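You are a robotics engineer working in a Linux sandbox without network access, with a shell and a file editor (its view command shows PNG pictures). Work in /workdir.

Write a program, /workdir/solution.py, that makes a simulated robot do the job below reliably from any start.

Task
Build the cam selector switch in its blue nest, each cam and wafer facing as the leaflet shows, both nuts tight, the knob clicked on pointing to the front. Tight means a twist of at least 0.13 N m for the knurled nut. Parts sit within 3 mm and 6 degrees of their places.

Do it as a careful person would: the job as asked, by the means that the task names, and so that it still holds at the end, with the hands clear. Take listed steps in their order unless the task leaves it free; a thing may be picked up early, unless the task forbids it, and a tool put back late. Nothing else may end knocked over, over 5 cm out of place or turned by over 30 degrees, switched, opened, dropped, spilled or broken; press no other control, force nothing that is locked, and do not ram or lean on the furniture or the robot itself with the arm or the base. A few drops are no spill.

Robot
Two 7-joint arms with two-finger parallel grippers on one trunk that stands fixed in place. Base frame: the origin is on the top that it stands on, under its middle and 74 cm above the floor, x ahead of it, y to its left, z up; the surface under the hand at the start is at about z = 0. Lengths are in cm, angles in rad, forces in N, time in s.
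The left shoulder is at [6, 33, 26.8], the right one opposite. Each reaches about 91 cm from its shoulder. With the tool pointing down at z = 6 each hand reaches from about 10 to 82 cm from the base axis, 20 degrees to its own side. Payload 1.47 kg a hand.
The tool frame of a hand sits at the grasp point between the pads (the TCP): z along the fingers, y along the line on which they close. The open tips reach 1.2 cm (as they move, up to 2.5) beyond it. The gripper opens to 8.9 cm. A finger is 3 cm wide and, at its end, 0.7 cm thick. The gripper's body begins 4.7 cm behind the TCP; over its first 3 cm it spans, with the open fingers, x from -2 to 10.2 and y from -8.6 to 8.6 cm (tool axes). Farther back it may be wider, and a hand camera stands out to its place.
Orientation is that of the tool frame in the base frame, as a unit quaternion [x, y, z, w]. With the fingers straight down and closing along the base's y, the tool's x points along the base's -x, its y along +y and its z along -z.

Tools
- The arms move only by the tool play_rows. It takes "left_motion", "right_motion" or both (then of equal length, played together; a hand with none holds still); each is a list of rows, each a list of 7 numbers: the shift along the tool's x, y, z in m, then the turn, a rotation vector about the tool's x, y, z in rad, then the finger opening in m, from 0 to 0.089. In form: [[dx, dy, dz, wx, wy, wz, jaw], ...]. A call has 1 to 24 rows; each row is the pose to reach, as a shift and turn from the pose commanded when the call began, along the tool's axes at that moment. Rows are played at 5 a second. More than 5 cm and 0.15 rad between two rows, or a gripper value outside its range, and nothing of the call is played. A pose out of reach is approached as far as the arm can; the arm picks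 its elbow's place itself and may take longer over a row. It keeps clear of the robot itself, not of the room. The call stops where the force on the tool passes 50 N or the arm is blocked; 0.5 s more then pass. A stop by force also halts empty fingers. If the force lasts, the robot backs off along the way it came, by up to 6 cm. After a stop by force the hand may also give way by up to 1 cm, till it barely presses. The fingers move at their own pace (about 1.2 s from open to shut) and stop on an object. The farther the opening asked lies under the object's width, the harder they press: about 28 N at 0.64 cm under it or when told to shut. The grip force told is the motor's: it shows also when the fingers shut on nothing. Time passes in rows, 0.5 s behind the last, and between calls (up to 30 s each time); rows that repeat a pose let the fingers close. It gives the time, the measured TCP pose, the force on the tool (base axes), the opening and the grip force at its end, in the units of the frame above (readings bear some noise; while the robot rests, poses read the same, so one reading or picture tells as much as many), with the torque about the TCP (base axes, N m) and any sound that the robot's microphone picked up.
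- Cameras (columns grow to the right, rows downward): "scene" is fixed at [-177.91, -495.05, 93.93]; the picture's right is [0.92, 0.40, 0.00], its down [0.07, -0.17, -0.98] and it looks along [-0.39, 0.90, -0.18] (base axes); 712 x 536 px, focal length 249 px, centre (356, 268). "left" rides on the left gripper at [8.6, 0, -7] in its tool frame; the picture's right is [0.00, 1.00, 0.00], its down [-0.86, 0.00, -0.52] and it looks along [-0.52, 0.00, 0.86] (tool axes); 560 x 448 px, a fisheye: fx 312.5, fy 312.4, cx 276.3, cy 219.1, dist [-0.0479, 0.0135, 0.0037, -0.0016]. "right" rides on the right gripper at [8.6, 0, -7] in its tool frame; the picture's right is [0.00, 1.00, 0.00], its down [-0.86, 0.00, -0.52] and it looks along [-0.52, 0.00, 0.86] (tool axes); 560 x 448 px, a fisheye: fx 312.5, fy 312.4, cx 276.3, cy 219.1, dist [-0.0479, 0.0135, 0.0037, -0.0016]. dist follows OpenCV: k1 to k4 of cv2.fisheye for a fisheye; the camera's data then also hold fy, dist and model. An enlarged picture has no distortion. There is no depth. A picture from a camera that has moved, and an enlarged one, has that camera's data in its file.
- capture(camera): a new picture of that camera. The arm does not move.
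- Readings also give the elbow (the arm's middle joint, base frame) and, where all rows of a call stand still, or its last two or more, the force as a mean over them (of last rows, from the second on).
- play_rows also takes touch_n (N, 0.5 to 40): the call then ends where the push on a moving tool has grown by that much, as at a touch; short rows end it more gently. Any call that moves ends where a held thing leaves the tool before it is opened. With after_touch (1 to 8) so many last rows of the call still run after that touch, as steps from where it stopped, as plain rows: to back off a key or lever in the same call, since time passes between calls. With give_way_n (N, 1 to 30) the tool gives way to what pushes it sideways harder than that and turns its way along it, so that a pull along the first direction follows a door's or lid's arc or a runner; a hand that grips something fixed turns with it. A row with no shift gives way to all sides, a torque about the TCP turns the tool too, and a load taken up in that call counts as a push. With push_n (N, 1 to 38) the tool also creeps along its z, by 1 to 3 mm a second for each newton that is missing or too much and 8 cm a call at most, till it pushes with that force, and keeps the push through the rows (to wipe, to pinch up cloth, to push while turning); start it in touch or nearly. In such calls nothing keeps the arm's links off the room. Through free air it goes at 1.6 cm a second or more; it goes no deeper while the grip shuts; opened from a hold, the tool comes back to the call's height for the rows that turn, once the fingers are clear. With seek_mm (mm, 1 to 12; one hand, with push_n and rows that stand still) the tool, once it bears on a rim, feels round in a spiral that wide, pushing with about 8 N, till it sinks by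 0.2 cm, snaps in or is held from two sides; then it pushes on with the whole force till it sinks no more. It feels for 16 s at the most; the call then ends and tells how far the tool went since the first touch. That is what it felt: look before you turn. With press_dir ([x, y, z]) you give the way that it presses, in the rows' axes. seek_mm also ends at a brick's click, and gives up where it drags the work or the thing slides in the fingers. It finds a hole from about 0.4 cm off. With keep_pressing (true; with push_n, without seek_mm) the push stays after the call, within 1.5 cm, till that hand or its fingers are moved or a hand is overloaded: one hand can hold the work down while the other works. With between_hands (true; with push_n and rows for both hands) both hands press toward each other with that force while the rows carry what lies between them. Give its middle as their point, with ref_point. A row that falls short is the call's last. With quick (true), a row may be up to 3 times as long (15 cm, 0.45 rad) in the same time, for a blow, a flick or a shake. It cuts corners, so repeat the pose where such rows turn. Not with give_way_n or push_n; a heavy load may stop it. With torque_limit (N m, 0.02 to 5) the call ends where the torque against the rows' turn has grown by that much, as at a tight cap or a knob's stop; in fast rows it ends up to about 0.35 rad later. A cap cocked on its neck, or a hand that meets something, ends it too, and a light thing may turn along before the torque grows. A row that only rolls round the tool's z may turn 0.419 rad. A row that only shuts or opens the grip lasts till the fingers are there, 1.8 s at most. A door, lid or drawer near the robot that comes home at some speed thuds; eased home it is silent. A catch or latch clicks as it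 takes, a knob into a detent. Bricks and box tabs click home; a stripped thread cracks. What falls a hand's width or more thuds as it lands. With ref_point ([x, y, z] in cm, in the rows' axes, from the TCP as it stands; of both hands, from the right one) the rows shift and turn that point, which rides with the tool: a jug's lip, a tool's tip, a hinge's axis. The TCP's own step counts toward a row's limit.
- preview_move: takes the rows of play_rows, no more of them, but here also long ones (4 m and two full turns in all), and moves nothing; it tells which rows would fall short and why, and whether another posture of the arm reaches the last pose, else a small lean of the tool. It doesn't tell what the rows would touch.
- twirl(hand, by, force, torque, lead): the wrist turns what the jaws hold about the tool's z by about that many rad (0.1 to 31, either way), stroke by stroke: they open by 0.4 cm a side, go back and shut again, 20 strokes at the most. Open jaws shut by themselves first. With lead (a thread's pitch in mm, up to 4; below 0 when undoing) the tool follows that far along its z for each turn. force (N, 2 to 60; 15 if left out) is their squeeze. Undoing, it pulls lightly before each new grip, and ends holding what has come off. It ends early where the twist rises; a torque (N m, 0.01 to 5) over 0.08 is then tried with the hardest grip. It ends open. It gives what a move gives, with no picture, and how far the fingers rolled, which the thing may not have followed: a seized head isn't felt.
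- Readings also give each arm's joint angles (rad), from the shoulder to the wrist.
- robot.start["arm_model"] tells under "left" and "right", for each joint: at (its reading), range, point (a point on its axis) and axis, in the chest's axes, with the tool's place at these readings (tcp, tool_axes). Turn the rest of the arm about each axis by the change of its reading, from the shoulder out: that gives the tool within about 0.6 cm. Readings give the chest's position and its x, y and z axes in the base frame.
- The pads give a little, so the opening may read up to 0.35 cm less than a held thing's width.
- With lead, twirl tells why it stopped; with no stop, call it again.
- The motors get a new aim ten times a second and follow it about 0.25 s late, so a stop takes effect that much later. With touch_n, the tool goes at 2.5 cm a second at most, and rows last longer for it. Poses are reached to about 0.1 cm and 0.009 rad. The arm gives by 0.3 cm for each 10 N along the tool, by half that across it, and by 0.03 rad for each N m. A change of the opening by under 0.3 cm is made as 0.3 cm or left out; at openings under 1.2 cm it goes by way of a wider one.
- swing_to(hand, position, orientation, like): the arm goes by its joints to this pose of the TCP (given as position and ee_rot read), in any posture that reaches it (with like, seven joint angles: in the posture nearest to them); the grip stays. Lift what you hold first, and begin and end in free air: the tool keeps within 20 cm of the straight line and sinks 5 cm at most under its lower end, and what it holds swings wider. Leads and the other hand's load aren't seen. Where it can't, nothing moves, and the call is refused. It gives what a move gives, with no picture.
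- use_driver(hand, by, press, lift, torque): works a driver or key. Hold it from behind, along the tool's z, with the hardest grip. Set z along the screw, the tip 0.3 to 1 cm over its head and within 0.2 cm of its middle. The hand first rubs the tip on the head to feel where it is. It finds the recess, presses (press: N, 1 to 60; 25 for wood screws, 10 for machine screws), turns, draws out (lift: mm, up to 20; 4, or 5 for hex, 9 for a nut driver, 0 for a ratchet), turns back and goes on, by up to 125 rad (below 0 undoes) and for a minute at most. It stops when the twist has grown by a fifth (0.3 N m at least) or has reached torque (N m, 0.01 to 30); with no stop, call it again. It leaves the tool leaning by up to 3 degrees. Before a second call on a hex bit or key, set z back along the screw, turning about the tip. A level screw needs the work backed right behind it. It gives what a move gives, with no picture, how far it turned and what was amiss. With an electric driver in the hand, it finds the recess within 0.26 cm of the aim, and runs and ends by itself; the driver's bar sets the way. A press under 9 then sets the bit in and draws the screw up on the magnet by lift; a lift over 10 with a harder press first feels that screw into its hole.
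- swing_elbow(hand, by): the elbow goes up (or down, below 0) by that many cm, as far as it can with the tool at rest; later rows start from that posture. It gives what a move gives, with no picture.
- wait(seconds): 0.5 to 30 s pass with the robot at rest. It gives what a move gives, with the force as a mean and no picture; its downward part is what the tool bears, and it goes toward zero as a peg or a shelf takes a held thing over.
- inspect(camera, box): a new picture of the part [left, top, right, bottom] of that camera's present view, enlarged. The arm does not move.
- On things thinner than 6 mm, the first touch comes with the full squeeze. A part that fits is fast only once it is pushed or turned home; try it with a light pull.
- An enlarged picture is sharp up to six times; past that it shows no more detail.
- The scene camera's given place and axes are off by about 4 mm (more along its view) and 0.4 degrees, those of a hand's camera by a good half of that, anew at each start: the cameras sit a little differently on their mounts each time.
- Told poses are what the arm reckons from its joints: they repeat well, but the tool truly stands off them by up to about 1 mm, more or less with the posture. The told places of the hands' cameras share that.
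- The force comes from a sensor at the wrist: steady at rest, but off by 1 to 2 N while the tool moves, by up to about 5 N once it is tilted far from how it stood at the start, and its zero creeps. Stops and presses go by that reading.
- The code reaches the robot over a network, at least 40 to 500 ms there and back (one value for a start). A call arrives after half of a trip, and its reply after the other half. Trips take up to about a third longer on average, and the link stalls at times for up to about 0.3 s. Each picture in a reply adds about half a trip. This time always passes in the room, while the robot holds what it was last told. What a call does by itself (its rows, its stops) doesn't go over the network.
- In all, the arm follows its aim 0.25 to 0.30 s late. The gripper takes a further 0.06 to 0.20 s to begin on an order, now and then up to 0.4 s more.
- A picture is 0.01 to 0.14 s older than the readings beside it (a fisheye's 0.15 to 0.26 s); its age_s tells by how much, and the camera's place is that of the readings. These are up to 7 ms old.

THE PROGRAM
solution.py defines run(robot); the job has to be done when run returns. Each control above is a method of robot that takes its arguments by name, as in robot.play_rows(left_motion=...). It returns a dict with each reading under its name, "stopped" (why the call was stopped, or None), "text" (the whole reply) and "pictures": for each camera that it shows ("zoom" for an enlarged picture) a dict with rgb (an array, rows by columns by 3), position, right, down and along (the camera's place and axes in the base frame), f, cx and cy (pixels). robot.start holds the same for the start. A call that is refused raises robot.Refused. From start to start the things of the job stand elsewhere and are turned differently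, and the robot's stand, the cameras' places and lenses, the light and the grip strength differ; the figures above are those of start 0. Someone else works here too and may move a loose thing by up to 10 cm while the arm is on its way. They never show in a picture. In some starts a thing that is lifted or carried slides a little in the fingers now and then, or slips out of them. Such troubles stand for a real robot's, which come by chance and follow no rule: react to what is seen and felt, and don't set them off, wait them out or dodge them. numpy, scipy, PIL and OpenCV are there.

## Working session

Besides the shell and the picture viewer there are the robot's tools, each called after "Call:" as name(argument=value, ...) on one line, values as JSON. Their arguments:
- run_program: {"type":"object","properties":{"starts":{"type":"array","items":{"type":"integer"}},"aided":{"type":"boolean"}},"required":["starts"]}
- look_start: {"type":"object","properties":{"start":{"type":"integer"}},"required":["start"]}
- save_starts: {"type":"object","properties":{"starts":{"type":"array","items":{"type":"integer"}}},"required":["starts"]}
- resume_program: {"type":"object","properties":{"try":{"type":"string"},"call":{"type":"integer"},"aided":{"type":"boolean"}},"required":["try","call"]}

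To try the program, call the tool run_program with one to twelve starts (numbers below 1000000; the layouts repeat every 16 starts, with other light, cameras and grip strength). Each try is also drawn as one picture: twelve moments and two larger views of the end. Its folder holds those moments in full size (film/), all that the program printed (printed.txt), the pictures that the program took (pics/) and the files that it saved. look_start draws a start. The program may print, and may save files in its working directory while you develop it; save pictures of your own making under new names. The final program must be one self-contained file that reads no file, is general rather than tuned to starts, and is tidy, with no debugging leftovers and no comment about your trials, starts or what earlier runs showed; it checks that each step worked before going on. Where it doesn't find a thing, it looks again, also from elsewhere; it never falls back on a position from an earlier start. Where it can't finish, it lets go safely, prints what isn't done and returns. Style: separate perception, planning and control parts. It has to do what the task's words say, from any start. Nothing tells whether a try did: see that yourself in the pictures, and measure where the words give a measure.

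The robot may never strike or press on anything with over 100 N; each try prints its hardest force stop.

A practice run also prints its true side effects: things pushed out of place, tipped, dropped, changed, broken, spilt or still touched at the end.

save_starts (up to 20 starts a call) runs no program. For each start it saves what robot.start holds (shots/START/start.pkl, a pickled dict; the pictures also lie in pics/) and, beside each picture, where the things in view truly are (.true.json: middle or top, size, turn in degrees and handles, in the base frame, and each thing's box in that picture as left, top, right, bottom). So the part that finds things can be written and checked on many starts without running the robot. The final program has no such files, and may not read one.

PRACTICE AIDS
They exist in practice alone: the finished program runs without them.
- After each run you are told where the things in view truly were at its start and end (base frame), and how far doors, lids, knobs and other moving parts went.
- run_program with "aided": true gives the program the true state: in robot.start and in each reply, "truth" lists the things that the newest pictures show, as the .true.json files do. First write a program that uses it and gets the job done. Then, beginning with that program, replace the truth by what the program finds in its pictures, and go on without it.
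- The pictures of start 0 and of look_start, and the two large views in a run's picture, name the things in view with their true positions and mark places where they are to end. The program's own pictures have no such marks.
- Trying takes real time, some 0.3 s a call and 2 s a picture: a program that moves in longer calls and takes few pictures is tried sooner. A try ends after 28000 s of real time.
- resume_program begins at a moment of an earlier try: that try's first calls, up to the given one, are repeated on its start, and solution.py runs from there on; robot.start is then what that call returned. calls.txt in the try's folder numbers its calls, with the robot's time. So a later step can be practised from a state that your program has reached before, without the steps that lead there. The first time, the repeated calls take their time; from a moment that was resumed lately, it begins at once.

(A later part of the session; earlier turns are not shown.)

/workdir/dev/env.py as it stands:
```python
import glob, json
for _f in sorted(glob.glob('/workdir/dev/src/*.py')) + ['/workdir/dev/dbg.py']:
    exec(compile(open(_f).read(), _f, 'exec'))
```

```bash
cd /workdir; ls; wc -l solution.py; cmp solution.py dev/src_v8/solution.py 2>/dev/null; ls dev dev/src; ls -d try* runs* 2>/dev/null | tail
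```

```text
__pycache__
cases
dev
pics
runs
shots
solution.py
start0
2243 solution.py
dev:
build.sh
data.py
dbg.py
dims.py
dims_parts.py
drop.py
env.py
exp1.py
exp2.py
exp3.py
exp4.py
exp5.py
exp5b.py
exp6.py
exp7.py
exp8.py
kin0.py
lib0.py
mont.py
pics.py
rect.py
replay.py
resume.py
scene0.pkl
scene1.pkl
scene10.pkl
scene11.pkl
scene12.pkl
scene13.pkl
scene14.pkl
scene15.pkl
scene2.pkl
scene3.pkl
scene4.pkl
scene5.pkl
scene6.pkl
scene7.pkl
scene8.pkl
scene9.pkl
seattilt.py
sn.py
src
src_v1
src_v2
src_v3
src_v4
src_v5
src_v6
src_v7
src_v8
sub.py
test_carry.py
test_detect.py
test_fit.py
test_nut.py
test_plan.py
test_right.py
test_search.py
test_state.py
test_unbuild.py
tilts.py
turncam.py

dev/src:
00_head.py
10_shapes.py
20_fit.py
22_detect.py
23_search.py
24_scene.py
30_kin.py
32_plan.py
40_arm.py
50_job.py
runs
```

```bash
cd /workdir; ls runs | tail -5; ls runs/060* | head -30; cat dev/src/50_job.py
```

```text
060_start131
060_start132
060_start133
060_start138
060_start139
runs/060_start124:
calls.txt
film
film.png
pics
printed.txt
solution.py

runs/060_start125:
calls.txt
film
film.png
pics
printed.txt
solution.py

runs/060_start126:
calls.txt
film
film.png
pics
printed.txt
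solution.py

runs/060_start127:
calls.txt
film
film.png
pics
printed.txt
class Scout:
    """Takes the cameras about to keep the scene up to date."""

    STATIONS = [(38, 47, np.pi), (24, 47, np.pi - 0.5), (24, 10, np.pi), (38, 16, 0.1)]
    SHIFTS = (0, 5, -5)

    def __init__(self, arms, scene):
        self.arms, self.scene = arms, scene
        self.bench_tint = np.median(tints(np.array([arm.lens["rgb"] for arm in arms], float)).reshape(-1, 3), axis=0)

    @property
    def idle_arm(self):
        """The arm that is over the bench."""
        return min(self.arms, key=lambda arm: arm.parked)

    def _survey(self, shift):
        """Pictures of the whole bench, each with the arm that took it."""
        pictures = []
        for arm in sorted(self.arms, key=lambda arm: arm.parked):
            arm.jaw = WIDEST
            for x, y, yaw in self.STATIONS:
                if arm.travel(level(x - abs(shift), (y + shift) * arm.side, 31, yaw * arm.side) @ DOWN):
                    pictures.append((arm, arm.look()))
        return pictures

    @staticmethod
    def viewpoint(arm, place, height, turn=0.0):
        """An upright tool pose over or near the place, where the hand has room; the camera looks inward."""
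        shoulder = arm.kinematics.shoulder[:2]
        outward = np.array([np.clip(place[0, 3], 20, 42), place[1, 3]]) - shoulder
        spot = shoulder + unit(outward) * np.clip(np.linalg.norm(outward), 27, 60)
        return level(*spot, height, np.arctan2(outward[1], outward[0]) + np.pi + turn) @ DOWN

    def _calibrate(self, arm):
        """Finds how the camera sits on its mount, by rolling the hand over the nest."""
        nest = self.scene.named("nest")[0]
        high, low = (self.viewpoint(arm, nest.pose, height) for height in (TRANSIT, STUD_TOP + 1.7))
        if not arm.travel(high, low):
            return False
        views = []
        for height, rolls in ((high[2, 3], (0, -1.6, 1.6)), (low[2, 3], (1.6, -1.6))):
            arm.move(raised(arm.aim, height - arm.aim[2, 3]))
            views.append([])
            for roll in rolls:
                arm.roll_to(roll)
                arm.move(arm.aim)
                views[-1].append(arm.zoom(apply(nest.pose, nest.shape.corners), 0.8))
        correction, fit = fit_camera(*views, nest.pose)
        log('calibrated', arm.hand, untwist(correction), show(fit.pose), fit.share)  # DBG
        if fit.share > 0.7:
            arm.correction, nest.pose = correction, fit.pose
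        return fit.share > 0.7

    def prepare(self):
        """Finds the nest and the leaflet, calibrates both cameras, and finds the parts."""
        pictures = [(arm, arm.picture_from(arm.lens)) for arm in self.arms]
        for arm in self.arms:
            arm.rise(30)
        for shift in self.SHIFTS:
            pictures += self._survey(shift)
            if self.scene.find_furniture([picture for _, picture in pictures]):
                break
        else:
            raise Trouble("the nest or the leaflet was not found")
        for arm in sorted(self.arms, key=lambda arm: arm.parked):
            if not (self._calibrate(arm) or self._calibrate(arm)):
                raise Trouble(f"the {arm.hand} camera could not be calibrated")
        for arm, picture in pictures:
            picture.pose = picture.told @ arm.correction
        self.scene.find_parts([picture for _, picture in pictures])
        for k, (_, p) in enumerate(pictures): keep(p, 'survey%d' % k)  # DBG

    def _examine(self, name, spot, reach):
        """Looks at a spot from three sides for a missing part that may lie any way up; adds it to the scene."""
        kind, centre = CATALOGUE[name][0], spot[:3, 3]
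        others, pictures = bodies(self.scene.things, spot, 15), []
        unease = {arm: abs(apart(frame(arm.kinematics.shoulder), spot) - 40) + 8 * arm.parked for arm in self.arms}
        for arm in sorted(unease, key=unease.get):
            for turn in (0, 2.1, -2.1, 1.0, -1.0):
                if len(pictures) < 3 and arm.travel(self.viewpoint(arm, spot, TRANSIT, turn) @ level(x=4)):
                    arm.jaw = WIDEST
                    arm.move(arm.aim)
                    picture = arm.zoom(centre[None], reach[0] + SHAPES[kind].extent)
                    pictures += [picture] * bool(picture.shows(centre[None])[0])
        pose = search_pose(pictures, kind, centre, np.array(reach), others) if len(pictures) > 1 else None
        log('  examined', name, show(spot), reach, len(pictures), '->', pose is not None and (show(pose), apply(pose, SHAPES[kind].middle), np.degrees(tilt_of(pose))))  # DBG
        if pose is not None:
            part = Thing(name, kind, pose, examined=True)
            part.name = name_by_tint(kind, tint_of(pictures, part, others) - self.bench_tint)[0]
            print('DBG found', part.name, apply(pose, SHAPES[kind].middle), 'tilt %.0f' % np.degrees(tilt_of(pose)))
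            if len(self.scene.named(part.name)) < CATALOGUE[part.name][1]:
                self.scene.loose.append(part)

    def _likely_spots(self, name, pictures, area, place):
        """Brings the scene up to date; returns spots where the missing part may lie, the likeliest first."""
        upright = [thing for thing in self.scene.find_parts(pictures, area) if thing.name == name]
        self.scene.loose = [thing for thing in self.scene.loose if thing not in upright]
        spots = [level(*apply(thing.pose, thing.shape.middle)[:2]) for thing in upright]
        odd = odd_spots(pictures, area, self.scene.things, name)
        log('  spots', [show(s) for s in spots], [('%.2f' % a, show(s)) for a, s in odd])  # DBG
        for p in pictures: snap('around', p, bodies(self.scene.loose))  # DBG
        odd = [spot for _, spot in sorted(odd, key=lambda pair: -pair[0] / (20 + apart(pair[1], place)))]
        return spots + [spot for spot in odd if all(apart(spot, other) > 1.5 for other in spots)][:3]

    def _hiding_places(self, arm, name, place):
        """Spots with their reach, one after another: round the place, on things there, on the nest, then anywhere."""
        shape = SHAPES[CATALOGUE[name][0]]
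        height, reach = max(1.5, 0.7 * shape.middle[2]), (1.5 + shape.extent / 2,) * 2 + (2.0,)
        arm.rise()
        arm.jaw = WIDEST
        pictures = [arm.look()]
        pictures += [arm.look() for turn in (0.9, -0.9) if arm.travel(self.viewpoint(arm, place, 27, turn))]
        x, y = place[:2, 3]
        for spot in self._likely_spots(name, pictures, (x - 18, x + 18, y - 18, y + 18), place):
            yield raised(spot, height), reach
        nest = self.scene.named("nest")[0].pose
        if apart(place, nest) > 4:
            yield level(x, y, 2.5), (6.5, 6.5, 2.5)
        for shift in self.SHIFTS:
            if apart(place, nest) < 15 or shift:
                yield raised(nest, 5.5), (6.5, 6.5, 4.5)
            for spot in self._likely_spots(name, [picture for _, picture in self._survey(shift)], BENCH, place):
                yield raised(spot, height), reach

    def search(self, arm, name, place):
        """Searches till one more part of that name is known; tells whether that is so."""
        wanted = len(self.scene.named(name)) + 1
        for spot, reach in self._hiding_places(arm, name, place):
            self._examine(name, spot, reach)
            if len(self.scene.named(name)) >= wanted:
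                return True
        return False

    def find_again(self, arm, part):
        """Forgets where the part was, and searches for it from there."""
        self.scene.loose = [thing for thing in self.scene.loose if thing is not part]
        self.search(arm, part.name, part.pose)


class Handler:
    """Picks parts up, keeps track of them in the fingers, and sets them down."""

    def __init__(self, scene, planner, scout):
        self.scene, self.planner, self.scout = scene, planner, scout

    def _close_look(self, arm, part, grasp):
        """Measures the part from just above it; returns the tool's pose for the grasp."""
        others = self.scene.besides(part)
        arm.move(backed(part.pose @ grasp.hold, 3.5), rest=1)
        picture = arm.zoom(apply(part.pose, part.shape.corners), 1.0)
        fit = fit_lying([picture], part, bodies(others, part.pose, 12))
        log('  lying', show(fit.pose), 'share %.2f' % fit.share); snap('pick', picture, [(part.shape, fit.pose)])  # DBG
        if fit.share < 0.72:
            raise Slip("is not where it was seen", arm, part)
        turned, part.pose = np.linalg.norm(untwist(inverse(part.pose) @ fit.pose)[3:]), fit.pose
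        tool = part.pose @ grasp.hold
        if turned > 0.4 or Room(grasp.width, grasp.opening).nearest(tool, others)[0] < 0:
            raise Trouble(f"the {part.name} needs another grasp")
        if not arm.can_move([tool]):
            self.planner.failed.append((arm, tool))
            raise Trouble(f"the {arm.hand} arm does not get down to the {part.name}")
        return tool

    def pick(self, plan):
        arm, part, grasp = plan.arm, plan.part, plan.grasp
        log('PICK', part.name, arm.hand, show(part.pose), 'hold', show(grasp.hold @ DOWN), 'lean', grasp.lean, 'cost %.1f' % plan.cost)  # DBG
        tool = part.pose @ grasp.hold
        arm.rise()
        arm.set_jaw(grasp.opening)
        if not arm.travel(at_transit(tool), tool):
            self.planner.failed.append((arm, tool))
            raise Trouble(f"the {arm.hand} arm did not get to the {part.name}")
        tool = self._close_look(arm, part, grasp)
        arrived = arm.move(backed(tool, 2.5)) and arm.move(tool, step=0.3, touch_n=5)
        if arrived:
            arm.set_jaw(0)
        if not arrived or not 0.7 * grasp.width - 0.1 < arm.opening < grasp.width + 0.25:
            self.planner.failed.append((arm, tool))
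            arm.set_jaw(grasp.opening)
            raise Slip("did not come between the fingers", arm, part)
        arm.load, arm.grasp, arm.hold = part, grasp, centred(inverse(part.pose) @ arm.tool, grasp.hold)
        self.scene.loose.remove(part)
        back = -unit(arm.aim[:3, 2] * (1, 1, 0))
        lifts = [frame(out * back + (0, 0, up)) @ arm.aim for out, up in ((0, 3.0), (2, 3.0), (4, 2.5), (5, 1.5))]
        arm.move(next((lift for lift in lifts if arm.can_move([lift])), backed(arm.aim, 3.5)), step=0.75)
        self.check_load(arm)

    @staticmethod
    def check_load(arm):
        if "left the tool" in (arm.stopped or ""):
            arm.move(arm.aim, rest=8)
        if arm.opening < 0.4 * arm.grasp.width:
            part, arm.load.pose, arm.load = arm.load, arm.load_pose, None
            print('DBG slipped', part.name, show(arm.tool), 't %.0f' % arm.reply['clock'])
            raise Slip("slipped out of the fingers", arm, part)

    def measure_load(self, arm, picture):
        """Finds how the part sits in the fingers; tells whether it was seen there."""
        fit = fit_held(picture, arm.load, arm.hold, bodies(self.scene.built))
        log('  held', 'share %.2f' % fit.share, 'change', untwist(arm.hold @ inverse(picture.tool) @ fit.pose))  # DBG
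        if np.abs(untwist(arm.hold @ inverse(picture.tool) @ fit.pose) / [.2, .2, .2, .05, .05, .05]).max() > 1: log('DBG slid', arm.load.name, untwist(arm.hold @ inverse(picture.tool) @ fit.pose), '%.2f' % fit.share)
        if fit.share > 0.6:
            arm.hold = inverse(fit.pose) @ arm.tool
        else: snap('heldbad', picture, [(arm.load.shape, fit.pose)])  # DBG
        return fit.share > 0.6

    @staticmethod
    def let_go(arm):
        """Opens the fingers, or shuts them again where something blocks them; tells whether the part is free."""
        pose, held = arm.load_pose, arm.opening
        arm.set_jaw(arm.grasp.release)
        if arm.opening < held + 0.15:
            arm.set_jaw(0)
            print('DBG blocked', arm.load.name)
            return False
        arm.load.pose, arm.load = pose, None
        return True

    def _draw_back(self, arm, part):
        """Leaves a part that was set down; one that was let go on its edge falls over, and is looked at anew."""
        if tilt_of(part.pose) > 0.3:
            arm.set_jaw(arm.grasp.release + 0.8)
            arm.move(backed(arm.aim, 4), step=0.4)
            self.scout.find_again(arm, part)
        arm.rise()

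    def put_down(self, arm, places):
        """Sets the held part on the bench, at the first of the places that the arm gets to."""
        part = arm.load
        for place in places:
            tool = place @ arm.hold
            arrived = arm.carry(raised(tool, 3), tool) and arm.move(arm.aim)
            self.check_load(arm)
            if arrived:
                self.measure_load(arm, arm.zoom(apply(arm.load_pose, arm.load.shape.corners), 1.0))
                arm.move(raised(place @ arm.hold, -0.1), step=0.2, touch_n=3)
                self.check_load(arm)
                if self.let_go(arm):
                    self.scene.loose.append(part)
                    self._draw_back(arm, part)
                    return
            self.planner.failed.append((arm, tool))
        raise Trouble(f"the {part.name} could not be set down")

    def move_aside(self, things):
        """Takes the first of the things that can be taken to an open spot."""
        for thing in things:
            plan = self.planner.relocation(thing)
            if plan:
                self.pick(plan)
                self.put_down(plan.arm, [plan.target])
                return
        self._drag(things[0])
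        raise Slip("could not be gripped where it lay", self.scout.idle_arm, things[0])

    def _drag(self, part):
        """Draws a part that leaves the fingers no room a little way aside."""
        plan = self.planner.drag(part)
        log('  drag', plan and (plan[0].hand, show(plan[1]), show(plan[2])))  # DBG
        if plan:
            arm, first, last = plan
            arm.rise()
            arm.set_jaw(0)
            if arm.travel(at_transit(first), first, last) and arm.move(raised(first, 1)):
                arm.move(raised(first, -0.2), step=0.1, touch_n=2)
                arm.move(raised(last, arm.aim[2, 3] - last[2, 3]), step=0.4, push_n=4)
            arm.rise()

    def unload(self, arm):
        """Sets down what is still in the fingers: on an open spot, or else where it was taken from."""
        self.put_down(arm, self.planner.set_down_places(arm)[:4] + [arm.load.pose])


class Builder:
    """Carries out the leaflet's steps."""

    NUT_OPENING = 2.4
    NUT_PITCH = 0.08
    CAM_PLAY = 0.06                        # how far a cam may stand turned on the shaft
    # Shifts in the tool frame to try after a catch; first along x, where its camera judges least well.
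    NUDGES = np.array([(0, 0), (-1, 0), (1, 0), (0, 0.7), (0, -0.7)])

    def __init__(self, robot):
        kinematics = {hand: Kinematics(robot.start, hand) for hand in ("left", "right")}
        self.scene = Scene([one.shoulder for one in kinematics.values()])
        self.arms = left, right = [Arm(robot, hand, one, self.scene) for hand, one in kinematics.items()]
        left.partner, right.partner = right, left
        self.planner = Planner(self.scene, self.arms)
        self.scout = Scout(self.arms, self.scene)
        self.handler = Handler(self.scene, self.planner, self.scout)
        self.stirred = False               # whether the uppermost cam may have been touched since it was checked

    @property
    def anchor(self):
        """The thing that the next part's seat is measured from."""
        return self.scene.built[0] if self.scene.built else self.scene.named("nest")[0]

    # ---- setting a part on

    def _line_up(self, arm, seat, height):
        """Holds the part at that height over its seat, and measures both till they agree."""
        anchor, shape = self.anchor, arm.load.shape
        top = anchor.shape.corners[anchor.shape.corners[:, 2] > anchor.shape.high[2] - 3]
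        rigid = [anchor] + [thing for thing in self.scene.built if thing.kind == "nut"]
        for _ in range(4):
            over = raised(anchor.pose @ seat, height) @ arm.hold
            arm.move(over, rest=1)
            self.handler.check_load(arm)
            picture = arm.zoom(np.r_[apply(anchor.pose, top), apply(arm.load_pose, shape.corners)], 0.9)
            if not self.handler.measure_load(arm, picture):
                continue
            others = bodies(thing for thing in self.scene.built if thing not in rigid) + [(shape, arm.load_pose)]
            fit = fit_group(picture, bodies(rigid), others, (0.15, 0.15, 0.08, 0.005, 0.005, 0.025), 0.4,
                            apply(anchor.pose, (0, 0, anchor.shape.high[2])))
            log('  anchor', show(fit.pose), 'share %.2f' % fit.share); snap('over', picture, [others[-1]] + [(t.shape, fit.pose @ inverse(anchor.pose) @ t.pose) for t in rigid], others)  # DBG
            if fit.share > 0.6:
                self.scene.move_anchor(anchor, fit.pose)
                change = untwist(inverse(over) @ raised(anchor.pose @ seat, height) @ arm.hold)
                if np.linalg.norm(change[:3]) < 0.5 and np.linalg.norm(change[3:]) < 0.06:
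                    return
        raise Trouble(f"the {arm.load.name} could not be lined up")

    def _lower(self, arm, seat, spread):
        """Lowers the part along its seat's axis; where it catches, tries that far aside. Tells whether it got down."""
        left, last, rest = np.subtract(DESCENTS[arm.load.kind], (seat[2, 3], seat[2, 3], 0))
        target = self.anchor.pose @ seat
        lift = release_height(Room(arm.grasp.width, arm.grasp.release), target @ arm.hold, self.scene.things)[0]
        if lift is None:
            raise Trouble(f"there is no room to let go of the {arm.load.name}")
        end = max(lift, rest - 0.25) if rest else lift
        arm.heard_snap = False
        for nudge in self.NUDGES * spread:
            tool = target @ arm.hold @ level(*nudge)
            arm.move(raised(tool, left + 0.5), step=1.0)
            if arm.move(raised(tool, max(min(last, left) - 0.6, end)), step=0.1, touch_n=4) and last - 0.6 > end:
                arm.move(raised(tool, end), step=0.3, touch_n=7)
            self.handler.check_load(arm)
            left = (inverse(target) @ arm.load_pose)[2, 3]
            log('  lift', lift, 'left %.2f' % left, 'side', (inverse(target) @ arm.load_pose)[:2, 3], 'nudge', nudge)  # DBG
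            if left < max(lift, rest) + 0.25:
                return True
            print('DBG caught', arm.load.name, '%.2f' % left, nudge)
        return False

    def _set_on(self, arm, seat):
        """Brings the held part onto its seat; where it catches, it is lifted and measured anew."""
        height = DESCENTS[arm.load.kind][0] - seat[2, 3] + 1.5
        tool = self.anchor.pose @ seat @ arm.hold
        arrived = arm.carry(raised(tool, height), raised(tool, 1))
        self.handler.check_load(arm)
        if not arrived:
            self.planner.failed.append((arm, tool))
            raise Trouble(f"the {arm.hand} arm did not get to the nest")
        for spread in (0.09, 0.16):
            self._line_up(arm, seat, height)
            if self._lower(arm, seat, spread) and self.handler.let_go(arm):
                return
            arm.move(raised(arm.aim, height - (inverse(self.anchor.pose @ seat) @ arm.load_pose)[2, 3]), step=0.5)
        raise Trouble(f"the {arm.load.name} did not go on")

    def _inspect(self, arm, part, target):
        """A fit of the part near its seat, from a picture taken above it."""
        arm.move(raised(arm.aim, max(0.0, NEST_TOP + SHAFT_TOP + 3.5 - arm.aim[2, 3])))
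        arm.jaw = WIDEST
        arm.move(arm.aim, rest=2)
        picture = arm.zoom(apply(target, part.shape.corners), 1.0)
        others = bodies(thing for thing in self.scene.built if thing is not part)
        spread = (0.1, 0.1, 0.3, 0.01, 0.01, 0.08 * (part.kind != "nut"))
        fit = fit_pose([picture], part.shape, target, spread, 0.5, others)
        log('  seated', 'share %.2f' % fit.share, untwist(inverse(target) @ fit.pose)); snap('seat', picture, [(part.shape, fit.pose)], others)  # DBG
        return fit

    def _sits(self, arm, part, target, least):
        """Whether at least that share of the part's edges shows at its seat."""
        fit = self._inspect(arm, part, target)
        off = untwist(inverse(target) @ fit.pose)
        part.pose = flattened(fit.pose) if part.kind == "base" else target
        return fit.share > least and np.linalg.norm(off[:3]) < 0.35 and abs(off[5]) < 0.17

    # ---- fastening

    def _regrip(self, arm, nut, roll):
        """Opens, rolls back to that angle and shuts on the nut; returns the twist that reads as none."""
        arm.set_jaw(self.NUT_OPENING)
        arm.roll_to(roll)
        zero = arm.moment[2]
        arm.set_jaw(0)
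        if arm.opening < 1.5:
            raise Slip("is not on its stud", arm, nut)
        return zero

    def _screw_down(self, arm, nut):
        """Turns the nut down its stud in long strokes, then tightens it while reading the twist."""
        arm.move(level(*nut.pose[:2, 3], arm.tool[2, 3], yaw_of(arm.aim @ DOWN)) @ DOWN)
        lowest = arm.aim[2, 3] - 0.55
        for _ in range(16):
            self._regrip(arm, nut, -2.75)
            arm.roll(5.5, np.clip(arm.aim[2, 3] - lowest, 0, self.NUT_PITCH * 5.5 / (2 * np.pi)), torque_limit=0.08)
            if arm.stopped and self._tighten(arm, nut):
                arm.set_jaw(self.NUT_OPENING)
                return
        arm.set_jaw(self.NUT_OPENING)
        raise Lost("a nut did not get tight")

    def _tighten(self, arm, nut):
        """Turns the nut on in small steps; tells whether it bears well over the twist that is asked."""
        twists = []
        for _ in range(3):
            zero = self._regrip(arm, nut, -1.5)
            for _ in range(14):
                arm.roll(0.1)
                twists = sorted(twists + [arm.moment[2] - zero])
                if len(twists) > 2 and twists[-2] > 0.185:
                    log('DBG tight', len(twists), np.array(twists[-4:]))
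                    return True
            if twists[-2] < 0.08:
                break
        print('DBG twists', len(twists), np.array(twists[-4:]))
        return twists[-2] > 0.15

    @staticmethod
    def _on_knob(arm, knob, height, turn=0.0):
        """An upright tool pose on the knob's axis with the pointer between the fingers, or turned from that."""
        yaw = yaw_of(arm.aim @ DOWN)
        yaw += wrap(2 * (yaw_of(knob.pose) + np.pi / 2 + turn - yaw)) / 2
        return level(*knob.pose[:2, 3], knob.pose[2, 3] + height, yaw) @ DOWN

    def _press_home(self, arm, knob):
        """Presses on the knob with a finger tip on either side of its pointer, till it snaps in."""
        top = self._on_knob(arm, knob, KNOB_HEIGHT + tip_reach(1.3))
        arm.move(raised(top, 1.2))
        arm.set_jaw(1.3)
        unloaded = arm.force[2]
        arm.move(raised(top, -0.3), step=0.1, touch_n=4)
        for _ in range(14):
            if arm.heard_snap or arm.force[2] - unloaded > 41 or not arm.move(raised(arm.aim, -0.12)):
                break
        print('DBG pressed', arm.force, arm.heard_snap)
        arm.move(raised(top, 1.2), step=0.5)

    def _point_to_front(self, arm, knob):
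        """Measures the pointer and, where it is off within the knob's play, turns it back."""
        for _ in range(3):
            fit = self._inspect(arm, knob, knob.pose)
            off = wrap(yaw_of(fit.pose) - yaw_of(knob.pose))
            if fit.share > 0.6 and abs(off) < 0.04:
                return
            if fit.share > 0.6:
                print('DBG knob off', off)
                grip = self._on_knob(arm, knob, 0.7 + tip_reach(3.6), off + np.pi / 20)
                arm.set_jaw(4.6)
                if arm.move(raised(grip, 2.0)) and arm.move(grip, step=0.5, touch_n=4):
                    arm.set_jaw(0)
                    arm.roll(off)
                    arm.set_jaw(4.6)
        raise Lost("the knob was not seen to point to the front")

    def _click_on(self, arm, knob):
        for _ in range(3):
            if not arm.heard_snap:
                self._press_home(arm, knob)
        if not arm.heard_snap:
            raise Lost("the knob did not click")
        self._point_to_front(arm, knob)

    # ---- the steps

    def _loose_parts(self, name):
        """The loose parts of that name, the nearest to the nest first; if none is known, one is searched for."""
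        if not any(thing.name == name for thing in self.scene.loose):
            self.scout.search(self.scout.idle_arm, name, self.anchor.pose)
        parts = [thing for thing in self.scene.loose if thing.name == name]
        return sorted(parts, key=lambda part: apart(part.pose, self.anchor.pose))

    def _plan(self, step, attempt):
        """The transfer for a step; or None, after a thing was first moved out of the way or stood upright."""
        targets = [self.anchor.pose @ step.seat @ level(yaw=2 * np.pi * k / step.turns) for k in range(step.turns)]
        parts = self._loose_parts(step.name)
        if not parts:
            covers = [thing for thing in self.scene.loose if apply(thing.pose, thing.shape.corners)[:, 2].mean()
                      > thing.shape.corners[:, 2].mean() + 0.25]
            if not covers:
                raise Lost(f"no {step.name} was found")
            return self.handler.move_aside(covers)
        for part in parts:
            if not is_toppled(part) and not self.planner.lying_on(part, targets[0]):
                nut = part.kind == "nut"
                plan = self.planner.transfer(part, targets, 14 + 4 * attempt, 0.0 if nut else 0.25, nut)
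                if plan:
                    return plan
        return self.handler.move_aside(self.planner.lying_on(parts[0], targets[0]) or parts[:1])

    def _build_in(self, plan):
        arm, part, seat = plan.arm, plan.part, inverse(self.anchor.pose) @ plan.target
        self.handler.pick(plan)
        try:
            self._set_on(arm, seat)
            least = 0.6
        except Slip:
            least = 0.85
            if apart(part.pose, self.anchor.pose @ seat) > 1 or part.kind == "nut":
                raise
        if part.kind == "nut":
            self._screw_down(arm, part)
        if not self._sits(arm, part, self.anchor.pose @ seat, least):
            raise Slip("is not at its seat", arm, part)
        self.scene.built.append(part)
        if part.kind == "knob":
            self._click_on(arm, part)
        log('DBG', part.name, 'seated', '%.0f s' % arm.reply['clock'])

    def _recover(self, trouble):
        """Frees the hands after something went wrong, and looks for a part that fell."""
        print(f"Trying again: {trouble}.")
        log(f"TROUBLE {trouble}")  # DBG
        if isinstance(trouble, Slip):
            self.scout.find_again(trouble.arm, trouble.part)
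        for arm in self.arms:
            if arm.load:
                try:
                    self.handler.unload(arm)
                except Slip as slip:
                    self._recover(slip)

    def _check_cam(self):
        """Looks at the cam in the uppermost wafer; if it has turned on the shaft, both count as loose again."""
        cam, wafer = self.scene.built[-2:]
        litter = [thing for thing in self.scene.loose if apart(thing.pose, cam.pose) < 3]
        if litter:
            self.handler.move_aside(litter)
        arm = self.scout.idle_arm
        if apart(arm.aim, cam.pose) < 3 or arm.travel(self.scout.viewpoint(arm, cam.pose, TRANSIT)):
            fit = self._inspect(arm, cam, cam.pose)
            log('DBG cam off', cam.name, '%.3f %.2f' % (wrap(yaw_of(fit.pose) - yaw_of(cam.pose)), fit.share))
            if fit.share > 0.6 and abs(wrap(yaw_of(fit.pose) - yaw_of(cam.pose))) > self.CAM_PLAY:
                print(f"The {cam.name} has turned on the shaft and is set on again.")
                del self.scene.built[-2:]
                self.scene.loose += [replace(cam, pose=fit.pose), wafer]
                self.stirred = False
                self.handler.move_aside([wafer])
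        self.stirred = False

    def _advance(self, attempt):
        """One try at the next step."""
        if self.stirred and self.scene.built and self.scene.built[-1].kind == "wafer":
            self._check_cam()
        plan = self._plan(STEPS[len(self.scene.built)], attempt)
        if plan:
            self.stirred = True
            self._build_in(plan)

    def _build(self):
        attempts = [0] * len(STEPS)
        while (number := len(self.scene.built)) < len(STEPS):
            if attempts[number] == 16:
                raise Lost(f"the {STEPS[number].name} could not be built in")
            try:
                self._advance(attempts[number])
            except Trouble as trouble:
                self._recover(trouble)
            attempts[number] += 1

    def run(self):
        try:
            self.scout.prepare()
            self._build()
            print("The switch is built.")
        except (Trouble, Lost) as trouble:
            missing = [step.name for step in STEPS[len(self.scene.built):]]
            print(f"Not finished: {trouble}. Still to go on: {', '.join(missing) or 'nothing'}.")
        for arm in self.arms:
            if arm.load:
                arm.move(raised(arm.aim, -arm.load_pose[2, 3]), step=0.4, touch_n=3)
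                self.handler.let_go(arm)
            arm.park()


def run(robot):
    Builder(robot).run()
```

```bash
cd /workdir; cat dev/src/00_head.py dev/src/10_shapes.py
```

```text
"""Builds the cam selector switch in its nest with two arms and their hand cameras.

Lengths are in cm and angles in rad. A pose is a 4 x 4 matrix in the base frame.
The file has five parts: geometry, shapes, perception, planning and control.
"""
import itertools
from dataclasses import dataclass, replace

import cv2
import numpy as np
from scipy import fft, ndimage
from scipy.sparse import csgraph
from scipy.spatial import ConvexHull
from scipy.spatial.transform import Rotation

# ======================================================================================
# Geometry
# ======================================================================================


def wrap(angle):
    return (angle + np.pi) % (2 * np.pi) - np.pi


def rot_z(angle):
    c, s, o = np.cos(angle), np.sin(angle), np.zeros(np.shape(angle))
    return np.stack([c, -s, o, s, c, o, o, o, o + 1], -1).reshape(o.shape + (3, 3))


def rot_y(angle):
    c, s, o = np.cos(angle), np.sin(angle), np.zeros(np.shape(angle))
    return np.stack([c, o, s, o, o + 1, o, -s, o, c], -1).reshape(o.shape + (3, 3))


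def frame(position=(0, 0, 0), rotation=np.eye(3)):
    pose = np.eye(4)
    pose[:3, :3], pose[:3, 3] = rotation, position
    return pose


def level(x=0.0, y=0.0, z=0.0, yaw=0.0):
    return frame((x, y, z), rot_z(yaw))


def twist(six):
    """The pose given by a shift and a rotation vector."""
    return frame(six[:3], Rotation.from_rotvec(six[3:]).as_matrix())


def untwist(pose):
    return np.r_[pose[:3, 3], Rotation.from_matrix(pose[:3, :3]).as_rotvec()]


def inverse(pose):
    return frame(-pose[:3, :3].T @ pose[:3, 3], pose[:3, :3].T)


def apply(pose, points):
    return np.asarray(points, float) @ pose[:3, :3].T + pose[:3, 3]


def raised(pose, height):
    return level(z=height) @ pose


def yaw_of(pose):
    return np.arctan2(pose[1, 0] - pose[0, 1], pose[0, 0] + pose[1, 1])


def tilt_of(pose):
    return np.arccos(np.clip(pose[2, 2], -1, 1))


def flattened(pose):
    return level(*pose[:3, 3], yaw_of(pose))


def apart(a, b):
    """Level distance between two poses."""
    return np.linalg.norm(a[:2, 3] - b[:2, 3])


def unit(vectors):
    return vectors / np.maximum(np.linalg.norm(vectors, axis=-1, keepdims=True), 1e-9)


def scattered_directions(count):
    """Unit vectors spread evenly over the sphere."""
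    z, angles = 1 - (2 * np.arange(count) + 1) / count, np.arange(count) * np.pi * (3 - np.sqrt(5))
    return np.c_[np.sqrt(1 - z ** 2) * np.cos(angles), np.sqrt(1 - z ** 2) * np.sin(angles), z]


UP = np.array([0.0, 0.0, 1.0])
DOWN = frame(rotation=np.diag([-1.0, 1.0, -1.0]))  # tool pointing down, its camera toward -x


# ======================================================================================
# Shapes: the parts, the furniture and the gripper as convex solids and drawn outlines
# ======================================================================================


class Solid:
    """A convex body with its edges and the faces that meet in them."""

    def __init__(self, corners):
        corners = np.asarray(corners, float)
        hull = ConvexHull(corners)
        self.corners = corners[hull.vertices]
        self.planes = np.unique(hull.equations.round(6), axis=0)
        edges = [(*corners[np.delete(hull.simplices[i], k)], hull.equations[i, :3], hull.equations[j, :3])
                 for i, others in enumerate(hull.neighbors) for k, j in enumerate(others)
                 if i < j and hull.equations[i, :3] @ hull.equations[j, :3] < 0.9999]
        self.edges = np.array(edges)

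    def distance(self, points):
        """A lower bound of the distance; below 0 inside."""
        return (points @ self.planes[:, :3].T + self.planes[:, 3]).max(-1)

    def hides(self, points, eye, margin):
        """Whether the body, grown by the margin, stands between the points and the eye."""
        outside = points @ self.planes[:, :3].T + self.planes[:, 3] - margin
        rate = (eye - points) @ self.planes[:, :3].T
        rate = np.where(np.abs(rate) < 1e-9, 1e-9, rate)
        crossing = -outside / rate
        enters = np.where(rate < 0, crossing, 0).max(1)
        leaves = np.where(rate > 0, crossing, 1).min(1)
        return np.maximum(enters, 0) < np.minimum(leaves, 1)


def rectangle(x0, x1, y0, y1):
    return np.array([(x0, y0), (x1, y0), (x1, y1), (x0, y1)], float)


def circle(radius, x=0.0, y=0.0, sides=24):
    angles = np.arange(sides) * 2 * np.pi / sides
    return np.c_[x + radius * np.cos(angles), y + radius * np.sin(angles)]


def at_height(outline, z):
    return np.c_[outline, np.full(len(outline), z)]


def loft(*sections):
    return Solid(np.vstack([at_height(outline, z) for outline, z in sections]))


def prism(outline, z0, z1):
    return loft((outline, z0), (outline, z1))


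def box(x0, x1, y0, y1, z0, z1):
    return prism(rectangle(x0, x1, y0, y1), z0, z1)


def square(half):
    return rectangle(-half, half, -half, half)


class Shape:
    """A rigid thing: solids, marks on its upper faces and its underside, and bulk whose edges are not matched."""

    def __init__(self, solids, marks=(), bulk=(), spacing=0.15):
        self.solids = list(solids) + list(bulk)
        self.corners = np.vstack([solid.corners for solid in self.solids])
        self.low, self.high = self.corners.min(0), self.corners.max(0)
        self.radius = np.linalg.norm(self.corners[:, :2], axis=1).max()
        self.middle = (self.low + self.high) / 2
        self.extent = np.linalg.norm(self.corners - self.middle, axis=1).max()
        cloud = np.vstack([self._sample(solid.edges, spacing)[:, 0] for solid in self.solids] + [self.corners])
        self.cloud = cloud[np.unique((cloud / spacing).round(), axis=0, return_index=True)[1]]
        samples = []
        for mark in marks:
            face = UP if mark[0, 2] > 0 else -UP
            samples.append(self._sample([(a, b, face, face) for a, b in zip(mark, np.roll(mark, -1, 0))], spacing))
        for solid in solids:
            own = self._sample(solid.edges, spacing)
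            for other in self.solids:
                if other is not solid:
                    own = own[other.distance(own[:, 0]) > 0.02]
            samples.append(own)
        samples = np.concatenate(samples) if samples else np.zeros((0, 4, 3))
        self.points, self.tangents, self.faces = samples[:, 0], samples[:, 1], samples[:, 2:]
        bend = (self.faces[:, 0] * self.faces[:, 1]).sum(1)
        self.drawn = (bend < 0.75) | (bend > 0.99999)

    @staticmethod
    def _sample(edges, spacing):
        samples = []
        for a, b, first, second in edges:
            count = max(1, round(np.linalg.norm(b - a) / spacing))
            samples += [(a + (b - a) * (k + 0.5) / count, unit(b - a), first, second) for k in range(count)]
        return np.array(samples)

    def distance(self, points):
        return np.min([solid.distance(points) for solid in self.solids], axis=0)

    def hides(self, points, eye, margin):
        return np.any([solid.hides(points, eye, margin) for solid in self.solids], axis=0)

    def seen_from(self, eye, fluted=False):
        """Which edge samples show from a point given in the shape's own frame; if fluted, the facets' too."""
        facing = (self.faces * unit(eye - self.points)[:, None]).sum(2) > 0
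        shown = np.flatnonzero((facing[:, 0] != facing[:, 1]) | (facing.all(1) & (self.drawn | fluted)))
        return shown[~self.hides(self.points[shown], eye, -0.01)]


# Each part's frame lies under its axis, on its lowest face. In the finished switch x runs
# along the line of the studs to the viewer's right, and -y is the front.
STUD_X = 3.3
LAYER = 1.1
CAM_HEIGHT = 1.07
NUT_HEIGHT = 1.08
KNOB_HEIGHT = 2.0
PLATE_THICKNESS = 0.22
NEST_TOP = 1.2
DECK_TOP = 2.84
STUD_TOP = 8.5
SHAFT_TOP = 10.2
SIDES = (-1, 1)


def nest_shape():
    bolts = [(5.5 * i, 4.0 * j) for i in SIDES for j in SIDES]
    slab = rectangle(-6.5, 6.5, -5.0, 5.0)
    top = rectangle(-6.305, 6.305, -4.805, 4.805)
    walls = [box(-2.9, 2.7, -2.2, 2.2, NEST_TOP, NEST_TOP + 1.2)]
    heads = [prism(circle(0.42, x, y, 12), NEST_TOP + 0.1, NEST_TOP + 0.48) for x, y in bolts]
    return Shape([loft((slab, 0.15), (slab, NEST_TOP - 0.2), (top, NEST_TOP))],
                 [at_height(circle(0.528, x, y), NEST_TOP + 0.05) for x, y in bolts], walls + heads, 0.3)


def base_shape():
    """The bulb lies behind it, along +y."""
    deck = loft((rectangle(-4.1, 4.1, -2.2, 2.2), DECK_TOP - 0.04), (rectangle(-4.06, 4.06, -2.16, 2.16), DECK_TOP))
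    shaft = loft((square(0.3), DECK_TOP), (square(0.3), SHAFT_TOP - 0.3), (square(0.155), SHAFT_TOP))
    studs = [prism(circle(0.23, i * STUD_X), DECK_TOP, STUD_TOP - 1.2) for i in SIDES]
    threads = [loft((circle(0.25, i * STUD_X), STUD_TOP - 1.2), (circle(0.25, i * STUD_X), STUD_TOP - 0.13),
                    (circle(0.15, i * STUD_X), STUD_TOP)) for i in SIDES]
    bulb = Solid([(i * 2.92, y, z) for i in SIDES for y, z in circle(0.2, 3.7, 0.46, 12)])
    return Shape([deck, shaft, *studs, *threads, bulb], bulk=[box(-2.2, 2.2, -1.7, 1.7, 0, DECK_TOP - 0.1)])


def cam_shape():
    """The lobe points along x and bears a dot on top."""
    half = np.array([(0.5, 0.96), (1.75, 0.305), (1.826, 0.12)])
    dot = at_height(circle(0.2, 1.42, sides=12), CAM_HEIGHT + 0.01)
    return Shape([prism(circle(1.155), 0, CAM_HEIGHT), prism(np.r_[half, half * (1, -1)], 0, CAM_HEIGHT)],
                 [dot] + [at_height(square(0.335), z) for z in (0, CAM_HEIGHT)], spacing=0.08)


def wafer_shape():
    """The tabs point along -y."""
    ends = [box(i * 2.42, i * 4.1, -2.43, 2.43, 0, LAYER) for i in SIDES]
    bars = [box(-2.42, 2.42, j * 2.075, j * 2.43, 0, LAYER) for j in SIDES]
    tabs = [box(i * 2.68, i * 3.33, -3.46, -2.43, 0.53, 0.6) for i in SIDES]
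    springs = [box(i * 2.15, i * 2.42, -1.45, 1.45, 0.2, 0.95) for i in SIDES]
    holes = [at_height(circle(0.3, i * STUD_X, sides=16), z) for i in SIDES for z in (0, LAYER)]
    return Shape(ends + bars + tabs, holes, springs)


def plate_shape():
    sheet = box(-4.1, 4.1, -2.43, 2.43, 0, PLATE_THICKNESS)
    lips = [box(-2.0, 2.0, j * 2.29, j * 2.435, PLATE_THICKNESS, 0.83) for j in SIDES]
    holes = [at_height(circle(0.31, i * STUD_X, sides=16), z) for i in SIDES for z in (0, PLATE_THICKNESS)]
    bore = [at_height(circle(0.475), z) for z in (0, 1.42)]
    return Shape([sheet, prism(circle(0.675), PLATE_THICKNESS, 1.42), *lips], holes + bore)


def nut_shape():
    """A knurled rim over a narrow boss."""
    bore = [at_height(circle(0.29, sides=16), NUT_HEIGHT), at_height(circle(0.33, sides=16), 0)]
    return Shape([prism(circle(0.97), 0.27, NUT_HEIGHT), prism(circle(0.58), 0, 0.24)], bore, spacing=0.08)


def knob_shape():
    """It has twenty flutes; the pointer lies along -y."""
    flutes = [loft((circle(1.79, sides=20)[k::2], 0), (circle(1.78, sides=20)[k::2], KNOB_HEIGHT)) for k in (0, 1)]
    return Shape([*flutes, box(-0.128, 0.128, -1.865, -0.21, 0.2, 2.06)], spacing=0.1)


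def stand_shape():
    """The small H-shaped stand that is bolted down beside the nest."""
    return Shape([box(i * 2.0, i * 2.81, -1.79, 1.79, 0, 0.97) for i in SIDES] + [box(-2, 2, -0.75, 0.75, 0, 0.2)],
                 bulk=[box(-1.4, 1.4, -0.4, 0.4, 0.2, 0.65)])


def leaflet_shape():
    """An easel, with a margin of 1 cm save at its foot; its frame lies in the middle of its front edge."""
    easel = Solid([(i * 22.0, y, z) for i in SIDES for y, z in ((0, 0), (0.6, 3), (14.2, 26.5), (19.3, 0))])
    return Shape([], bulk=[easel], spacing=0.5)


SHAPES = {"nest": nest_shape(), "base": base_shape(), "cam": cam_shape(), "wafer": wafer_shape(),
          "plate": plate_shape(), "nut": nut_shape(), "knob": knob_shape(), "stand": stand_shape(),
          "leaflet": leaflet_shape(),
          "pillar": Shape([], bulk=[prism(circle(6.3), 0, 1.2), prism(circle(4.6, sides=12), 0, 30)], spacing=0.5),
          "pole": Shape([], bulk=[prism(circle(4.8), 0, 8), prism(circle(2.5, -2, sides=8), 8, 30)], spacing=0.5)}

CAMERA_MOUNT = frame((8.575, 0, -7), rot_y(-0.5435) @ rot_z(np.pi / 2))
PALM = (-2.2, 2.2, -5.2, 5.2, -12, -4.7)
CAMERA_BOX = (2.0, 10.3, -4.0, 4.0, -12, -4.7)
WRIST_BOX = (-5.0, 5.0, -7.0, 7.0, -20, -8.0)
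WIDEST = 8.9


def tip_reach(opening):
    """How far the finger tips stand beyond the TCP; they move on a 5.5 cm link."""
    return np.sqrt(5.5 ** 2 - (opening / 2 - 0.9) ** 2) - 3.0


def finger_boxes(opening):
    """The fingers and their links in the tool frame, each as x0, x1, y0, y1, z0, z1."""
    y, z = opening / 2, tip_reach(opening)
    half = [(1.5, y, y + 0.7, z - 4.3, z), (1.0, y, y + 1.35, z - 4.3, z - 1.05),
            (1.33, y, y + 1.7, z - 5.2, z - 3.9), (1.33, y + 0.5, max(y + 4.3, 6.6), z - 8.0, z - 5.2)]
    return [(-x, x, j * y0, j * y1, z0, z1) for x, y0, y1, z0, z1 in half for j in SIDES]


def gripper_shape(opening):
    """What of the gripper its camera can see."""
    return Shape([], bulk=[box(*b) for b in finger_boxes(opening) + [PALM]], spacing=9.0)
```

```bash
cd /workdir; cat runs/060_start129/printed.txt; echo ------; cat runs/060_start132/printed.txt; ls runs/060_start129/pics | head -80; cat dev/pics.py dev/replay.py; cat dev/build.sh
```

```text
Trying again: the red cam slipped out of the fingers.
Trying again: the red cam slipped out of the fingers.
Trying again: the wafer is not at its seat.
Trying again: the green cam slipped out of the fingers.
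The switch is built.
------
The switch is built.
000_left.json
000_left.png
000_right.json
000_right.png
000_scene.json
000_scene.png
006_left.json
006_left.png
010_left.json
010_left.png
014_left.json
014_left.png
018_left.json
018_left.png
025_right.json
025_right.png
028_right.json
028_right.png
032_right.json
032_right.png
036_right.json
036_right.png
043_zoom.json
043_zoom.png
047_zoom.json
047_zoom.png
051_zoom.json
051_zoom.png
055_zoom.json
055_zoom.png
059_zoom.json
059_zoom.png
072_zoom.json
072_zoom.png
075_zoom.json
075_zoom.png
079_zoom.json
079_zoom.png
084_zoom.json
084_zoom.png
087_zoom.json
087_zoom.png
094_zoom.json
094_zoom.png
106_zoom.json
106_zoom.png
114_zoom.json
114_zoom.png
121_zoom.json
121_zoom.png
135_left.json
135_left.png
138_zoom.json
138_zoom.png
145_zoom.json
145_zoom.png
149_zoom.json
149_zoom.png
159_zoom.json
159_zoom.png
170_zoom.json
170_zoom.png
181_zoom.json
181_zoom.png
194_right.json
194_right.png
198_right.json
198_right.png
201_right.json
201_right.png
204_zoom.json
204_zoom.png
207_zoom.json
207_zoom.png
211_zoom.json
211_zoom.png
214_zoom.json
214_zoom.png
217_zoom.json
217_zoom.png
import sys, glob
from PIL import Image, ImageDraw
run, W, C = sys.argv[1], int(sys.argv[2]), int(sys.argv[3]); names = sys.argv[4:]
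im=Image.new('RGB',(W*C,W*((len(names)+C-1)//C)))
for i,n in enumerate(names):
    a=Image.open(glob.glob(f'/workdir/runs/{run}/pics/{int(n):03d}_*.png')[0]).convert('RGB'); a.thumbnail((W,W)); ImageDraw.Draw(a).text((5,5),n,fill='yellow'); im.paste(a,(i%C*W,i//C*W))
im.save('/tmp/a.png')
# fit base and cams in a final run's zoom pictures: python3 dev/replay.py RUN x y first last
import sys, json, glob
exec(open('/workdir/dev/env.py').read())
from PIL import Image
run, x, y, first, last = sys.argv[1], *map(float, sys.argv[2:6])
base = level(x, y, NEST_TOP, np.radians(-92))
for f in sorted(glob.glob(f'runs/{run}/pics/*_zoom.json')):
    n = int(f.split('/')[-1][:3])
    if not first <= n <= last: continue
    d = json.load(open(f)); d['rgb'] = np.array(Image.open(f[:-4] + 'png').convert('RGB'))
    axes = np.c_[d['right'], d['down'], d['along']]
    tool = frame(d['position'], axes) @ inverse(CAMERA_MOUNT)
    if apart(tool, base) > 5: continue
    p = Picture(d, tool, 8.9, np.eye(4))
    fit = fit_pose([p], SHAPES['base'], base, (0.4, 0.4, 0.3, 0.01, 0.01, 0.04), 0.6)
    nest = fit_pose([p], SHAPES['nest'], level(x, y, 0, np.radians(-92)), (0.4, 0.4, 0.3, 0.01, 0.01, 0.04), 0.6)
    s = '%d toolz %.1f base %.1f (%.2f) nest %.1f (%.2f)' % (n, tool[2, 3], np.degrees(yaw_of(fit.pose)), fit.share, np.degrees(yaw_of(nest.pose)), nest.share)
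    for st in STEPS[1:9:2]:
        c = fit_pose([p], SHAPES['cam'], fit.pose @ st.seat, (0.1, 0.1, 0.1, 0.01, 0.01, 0.08), 0.3)
        if c.share > 0.72: s += ' | %s %.1f (%.2f)' % (st.name, np.degrees(wrap(yaw_of(c.pose) - yaw_of(base @ st.seat))), c.share)
    print(s)
#!/bin/bash
# usage: build.sh [extra dev files] | build.sh final
cd /workdir
if [ "$1" = final ]; then cat dev/src/*.py | grep -v DBG > solution.py
else cat dev/src/*.py dev/dbg.py "$@" > solution.py; fi
python3 -m py_compile solution.py && wc -l solution.py
```

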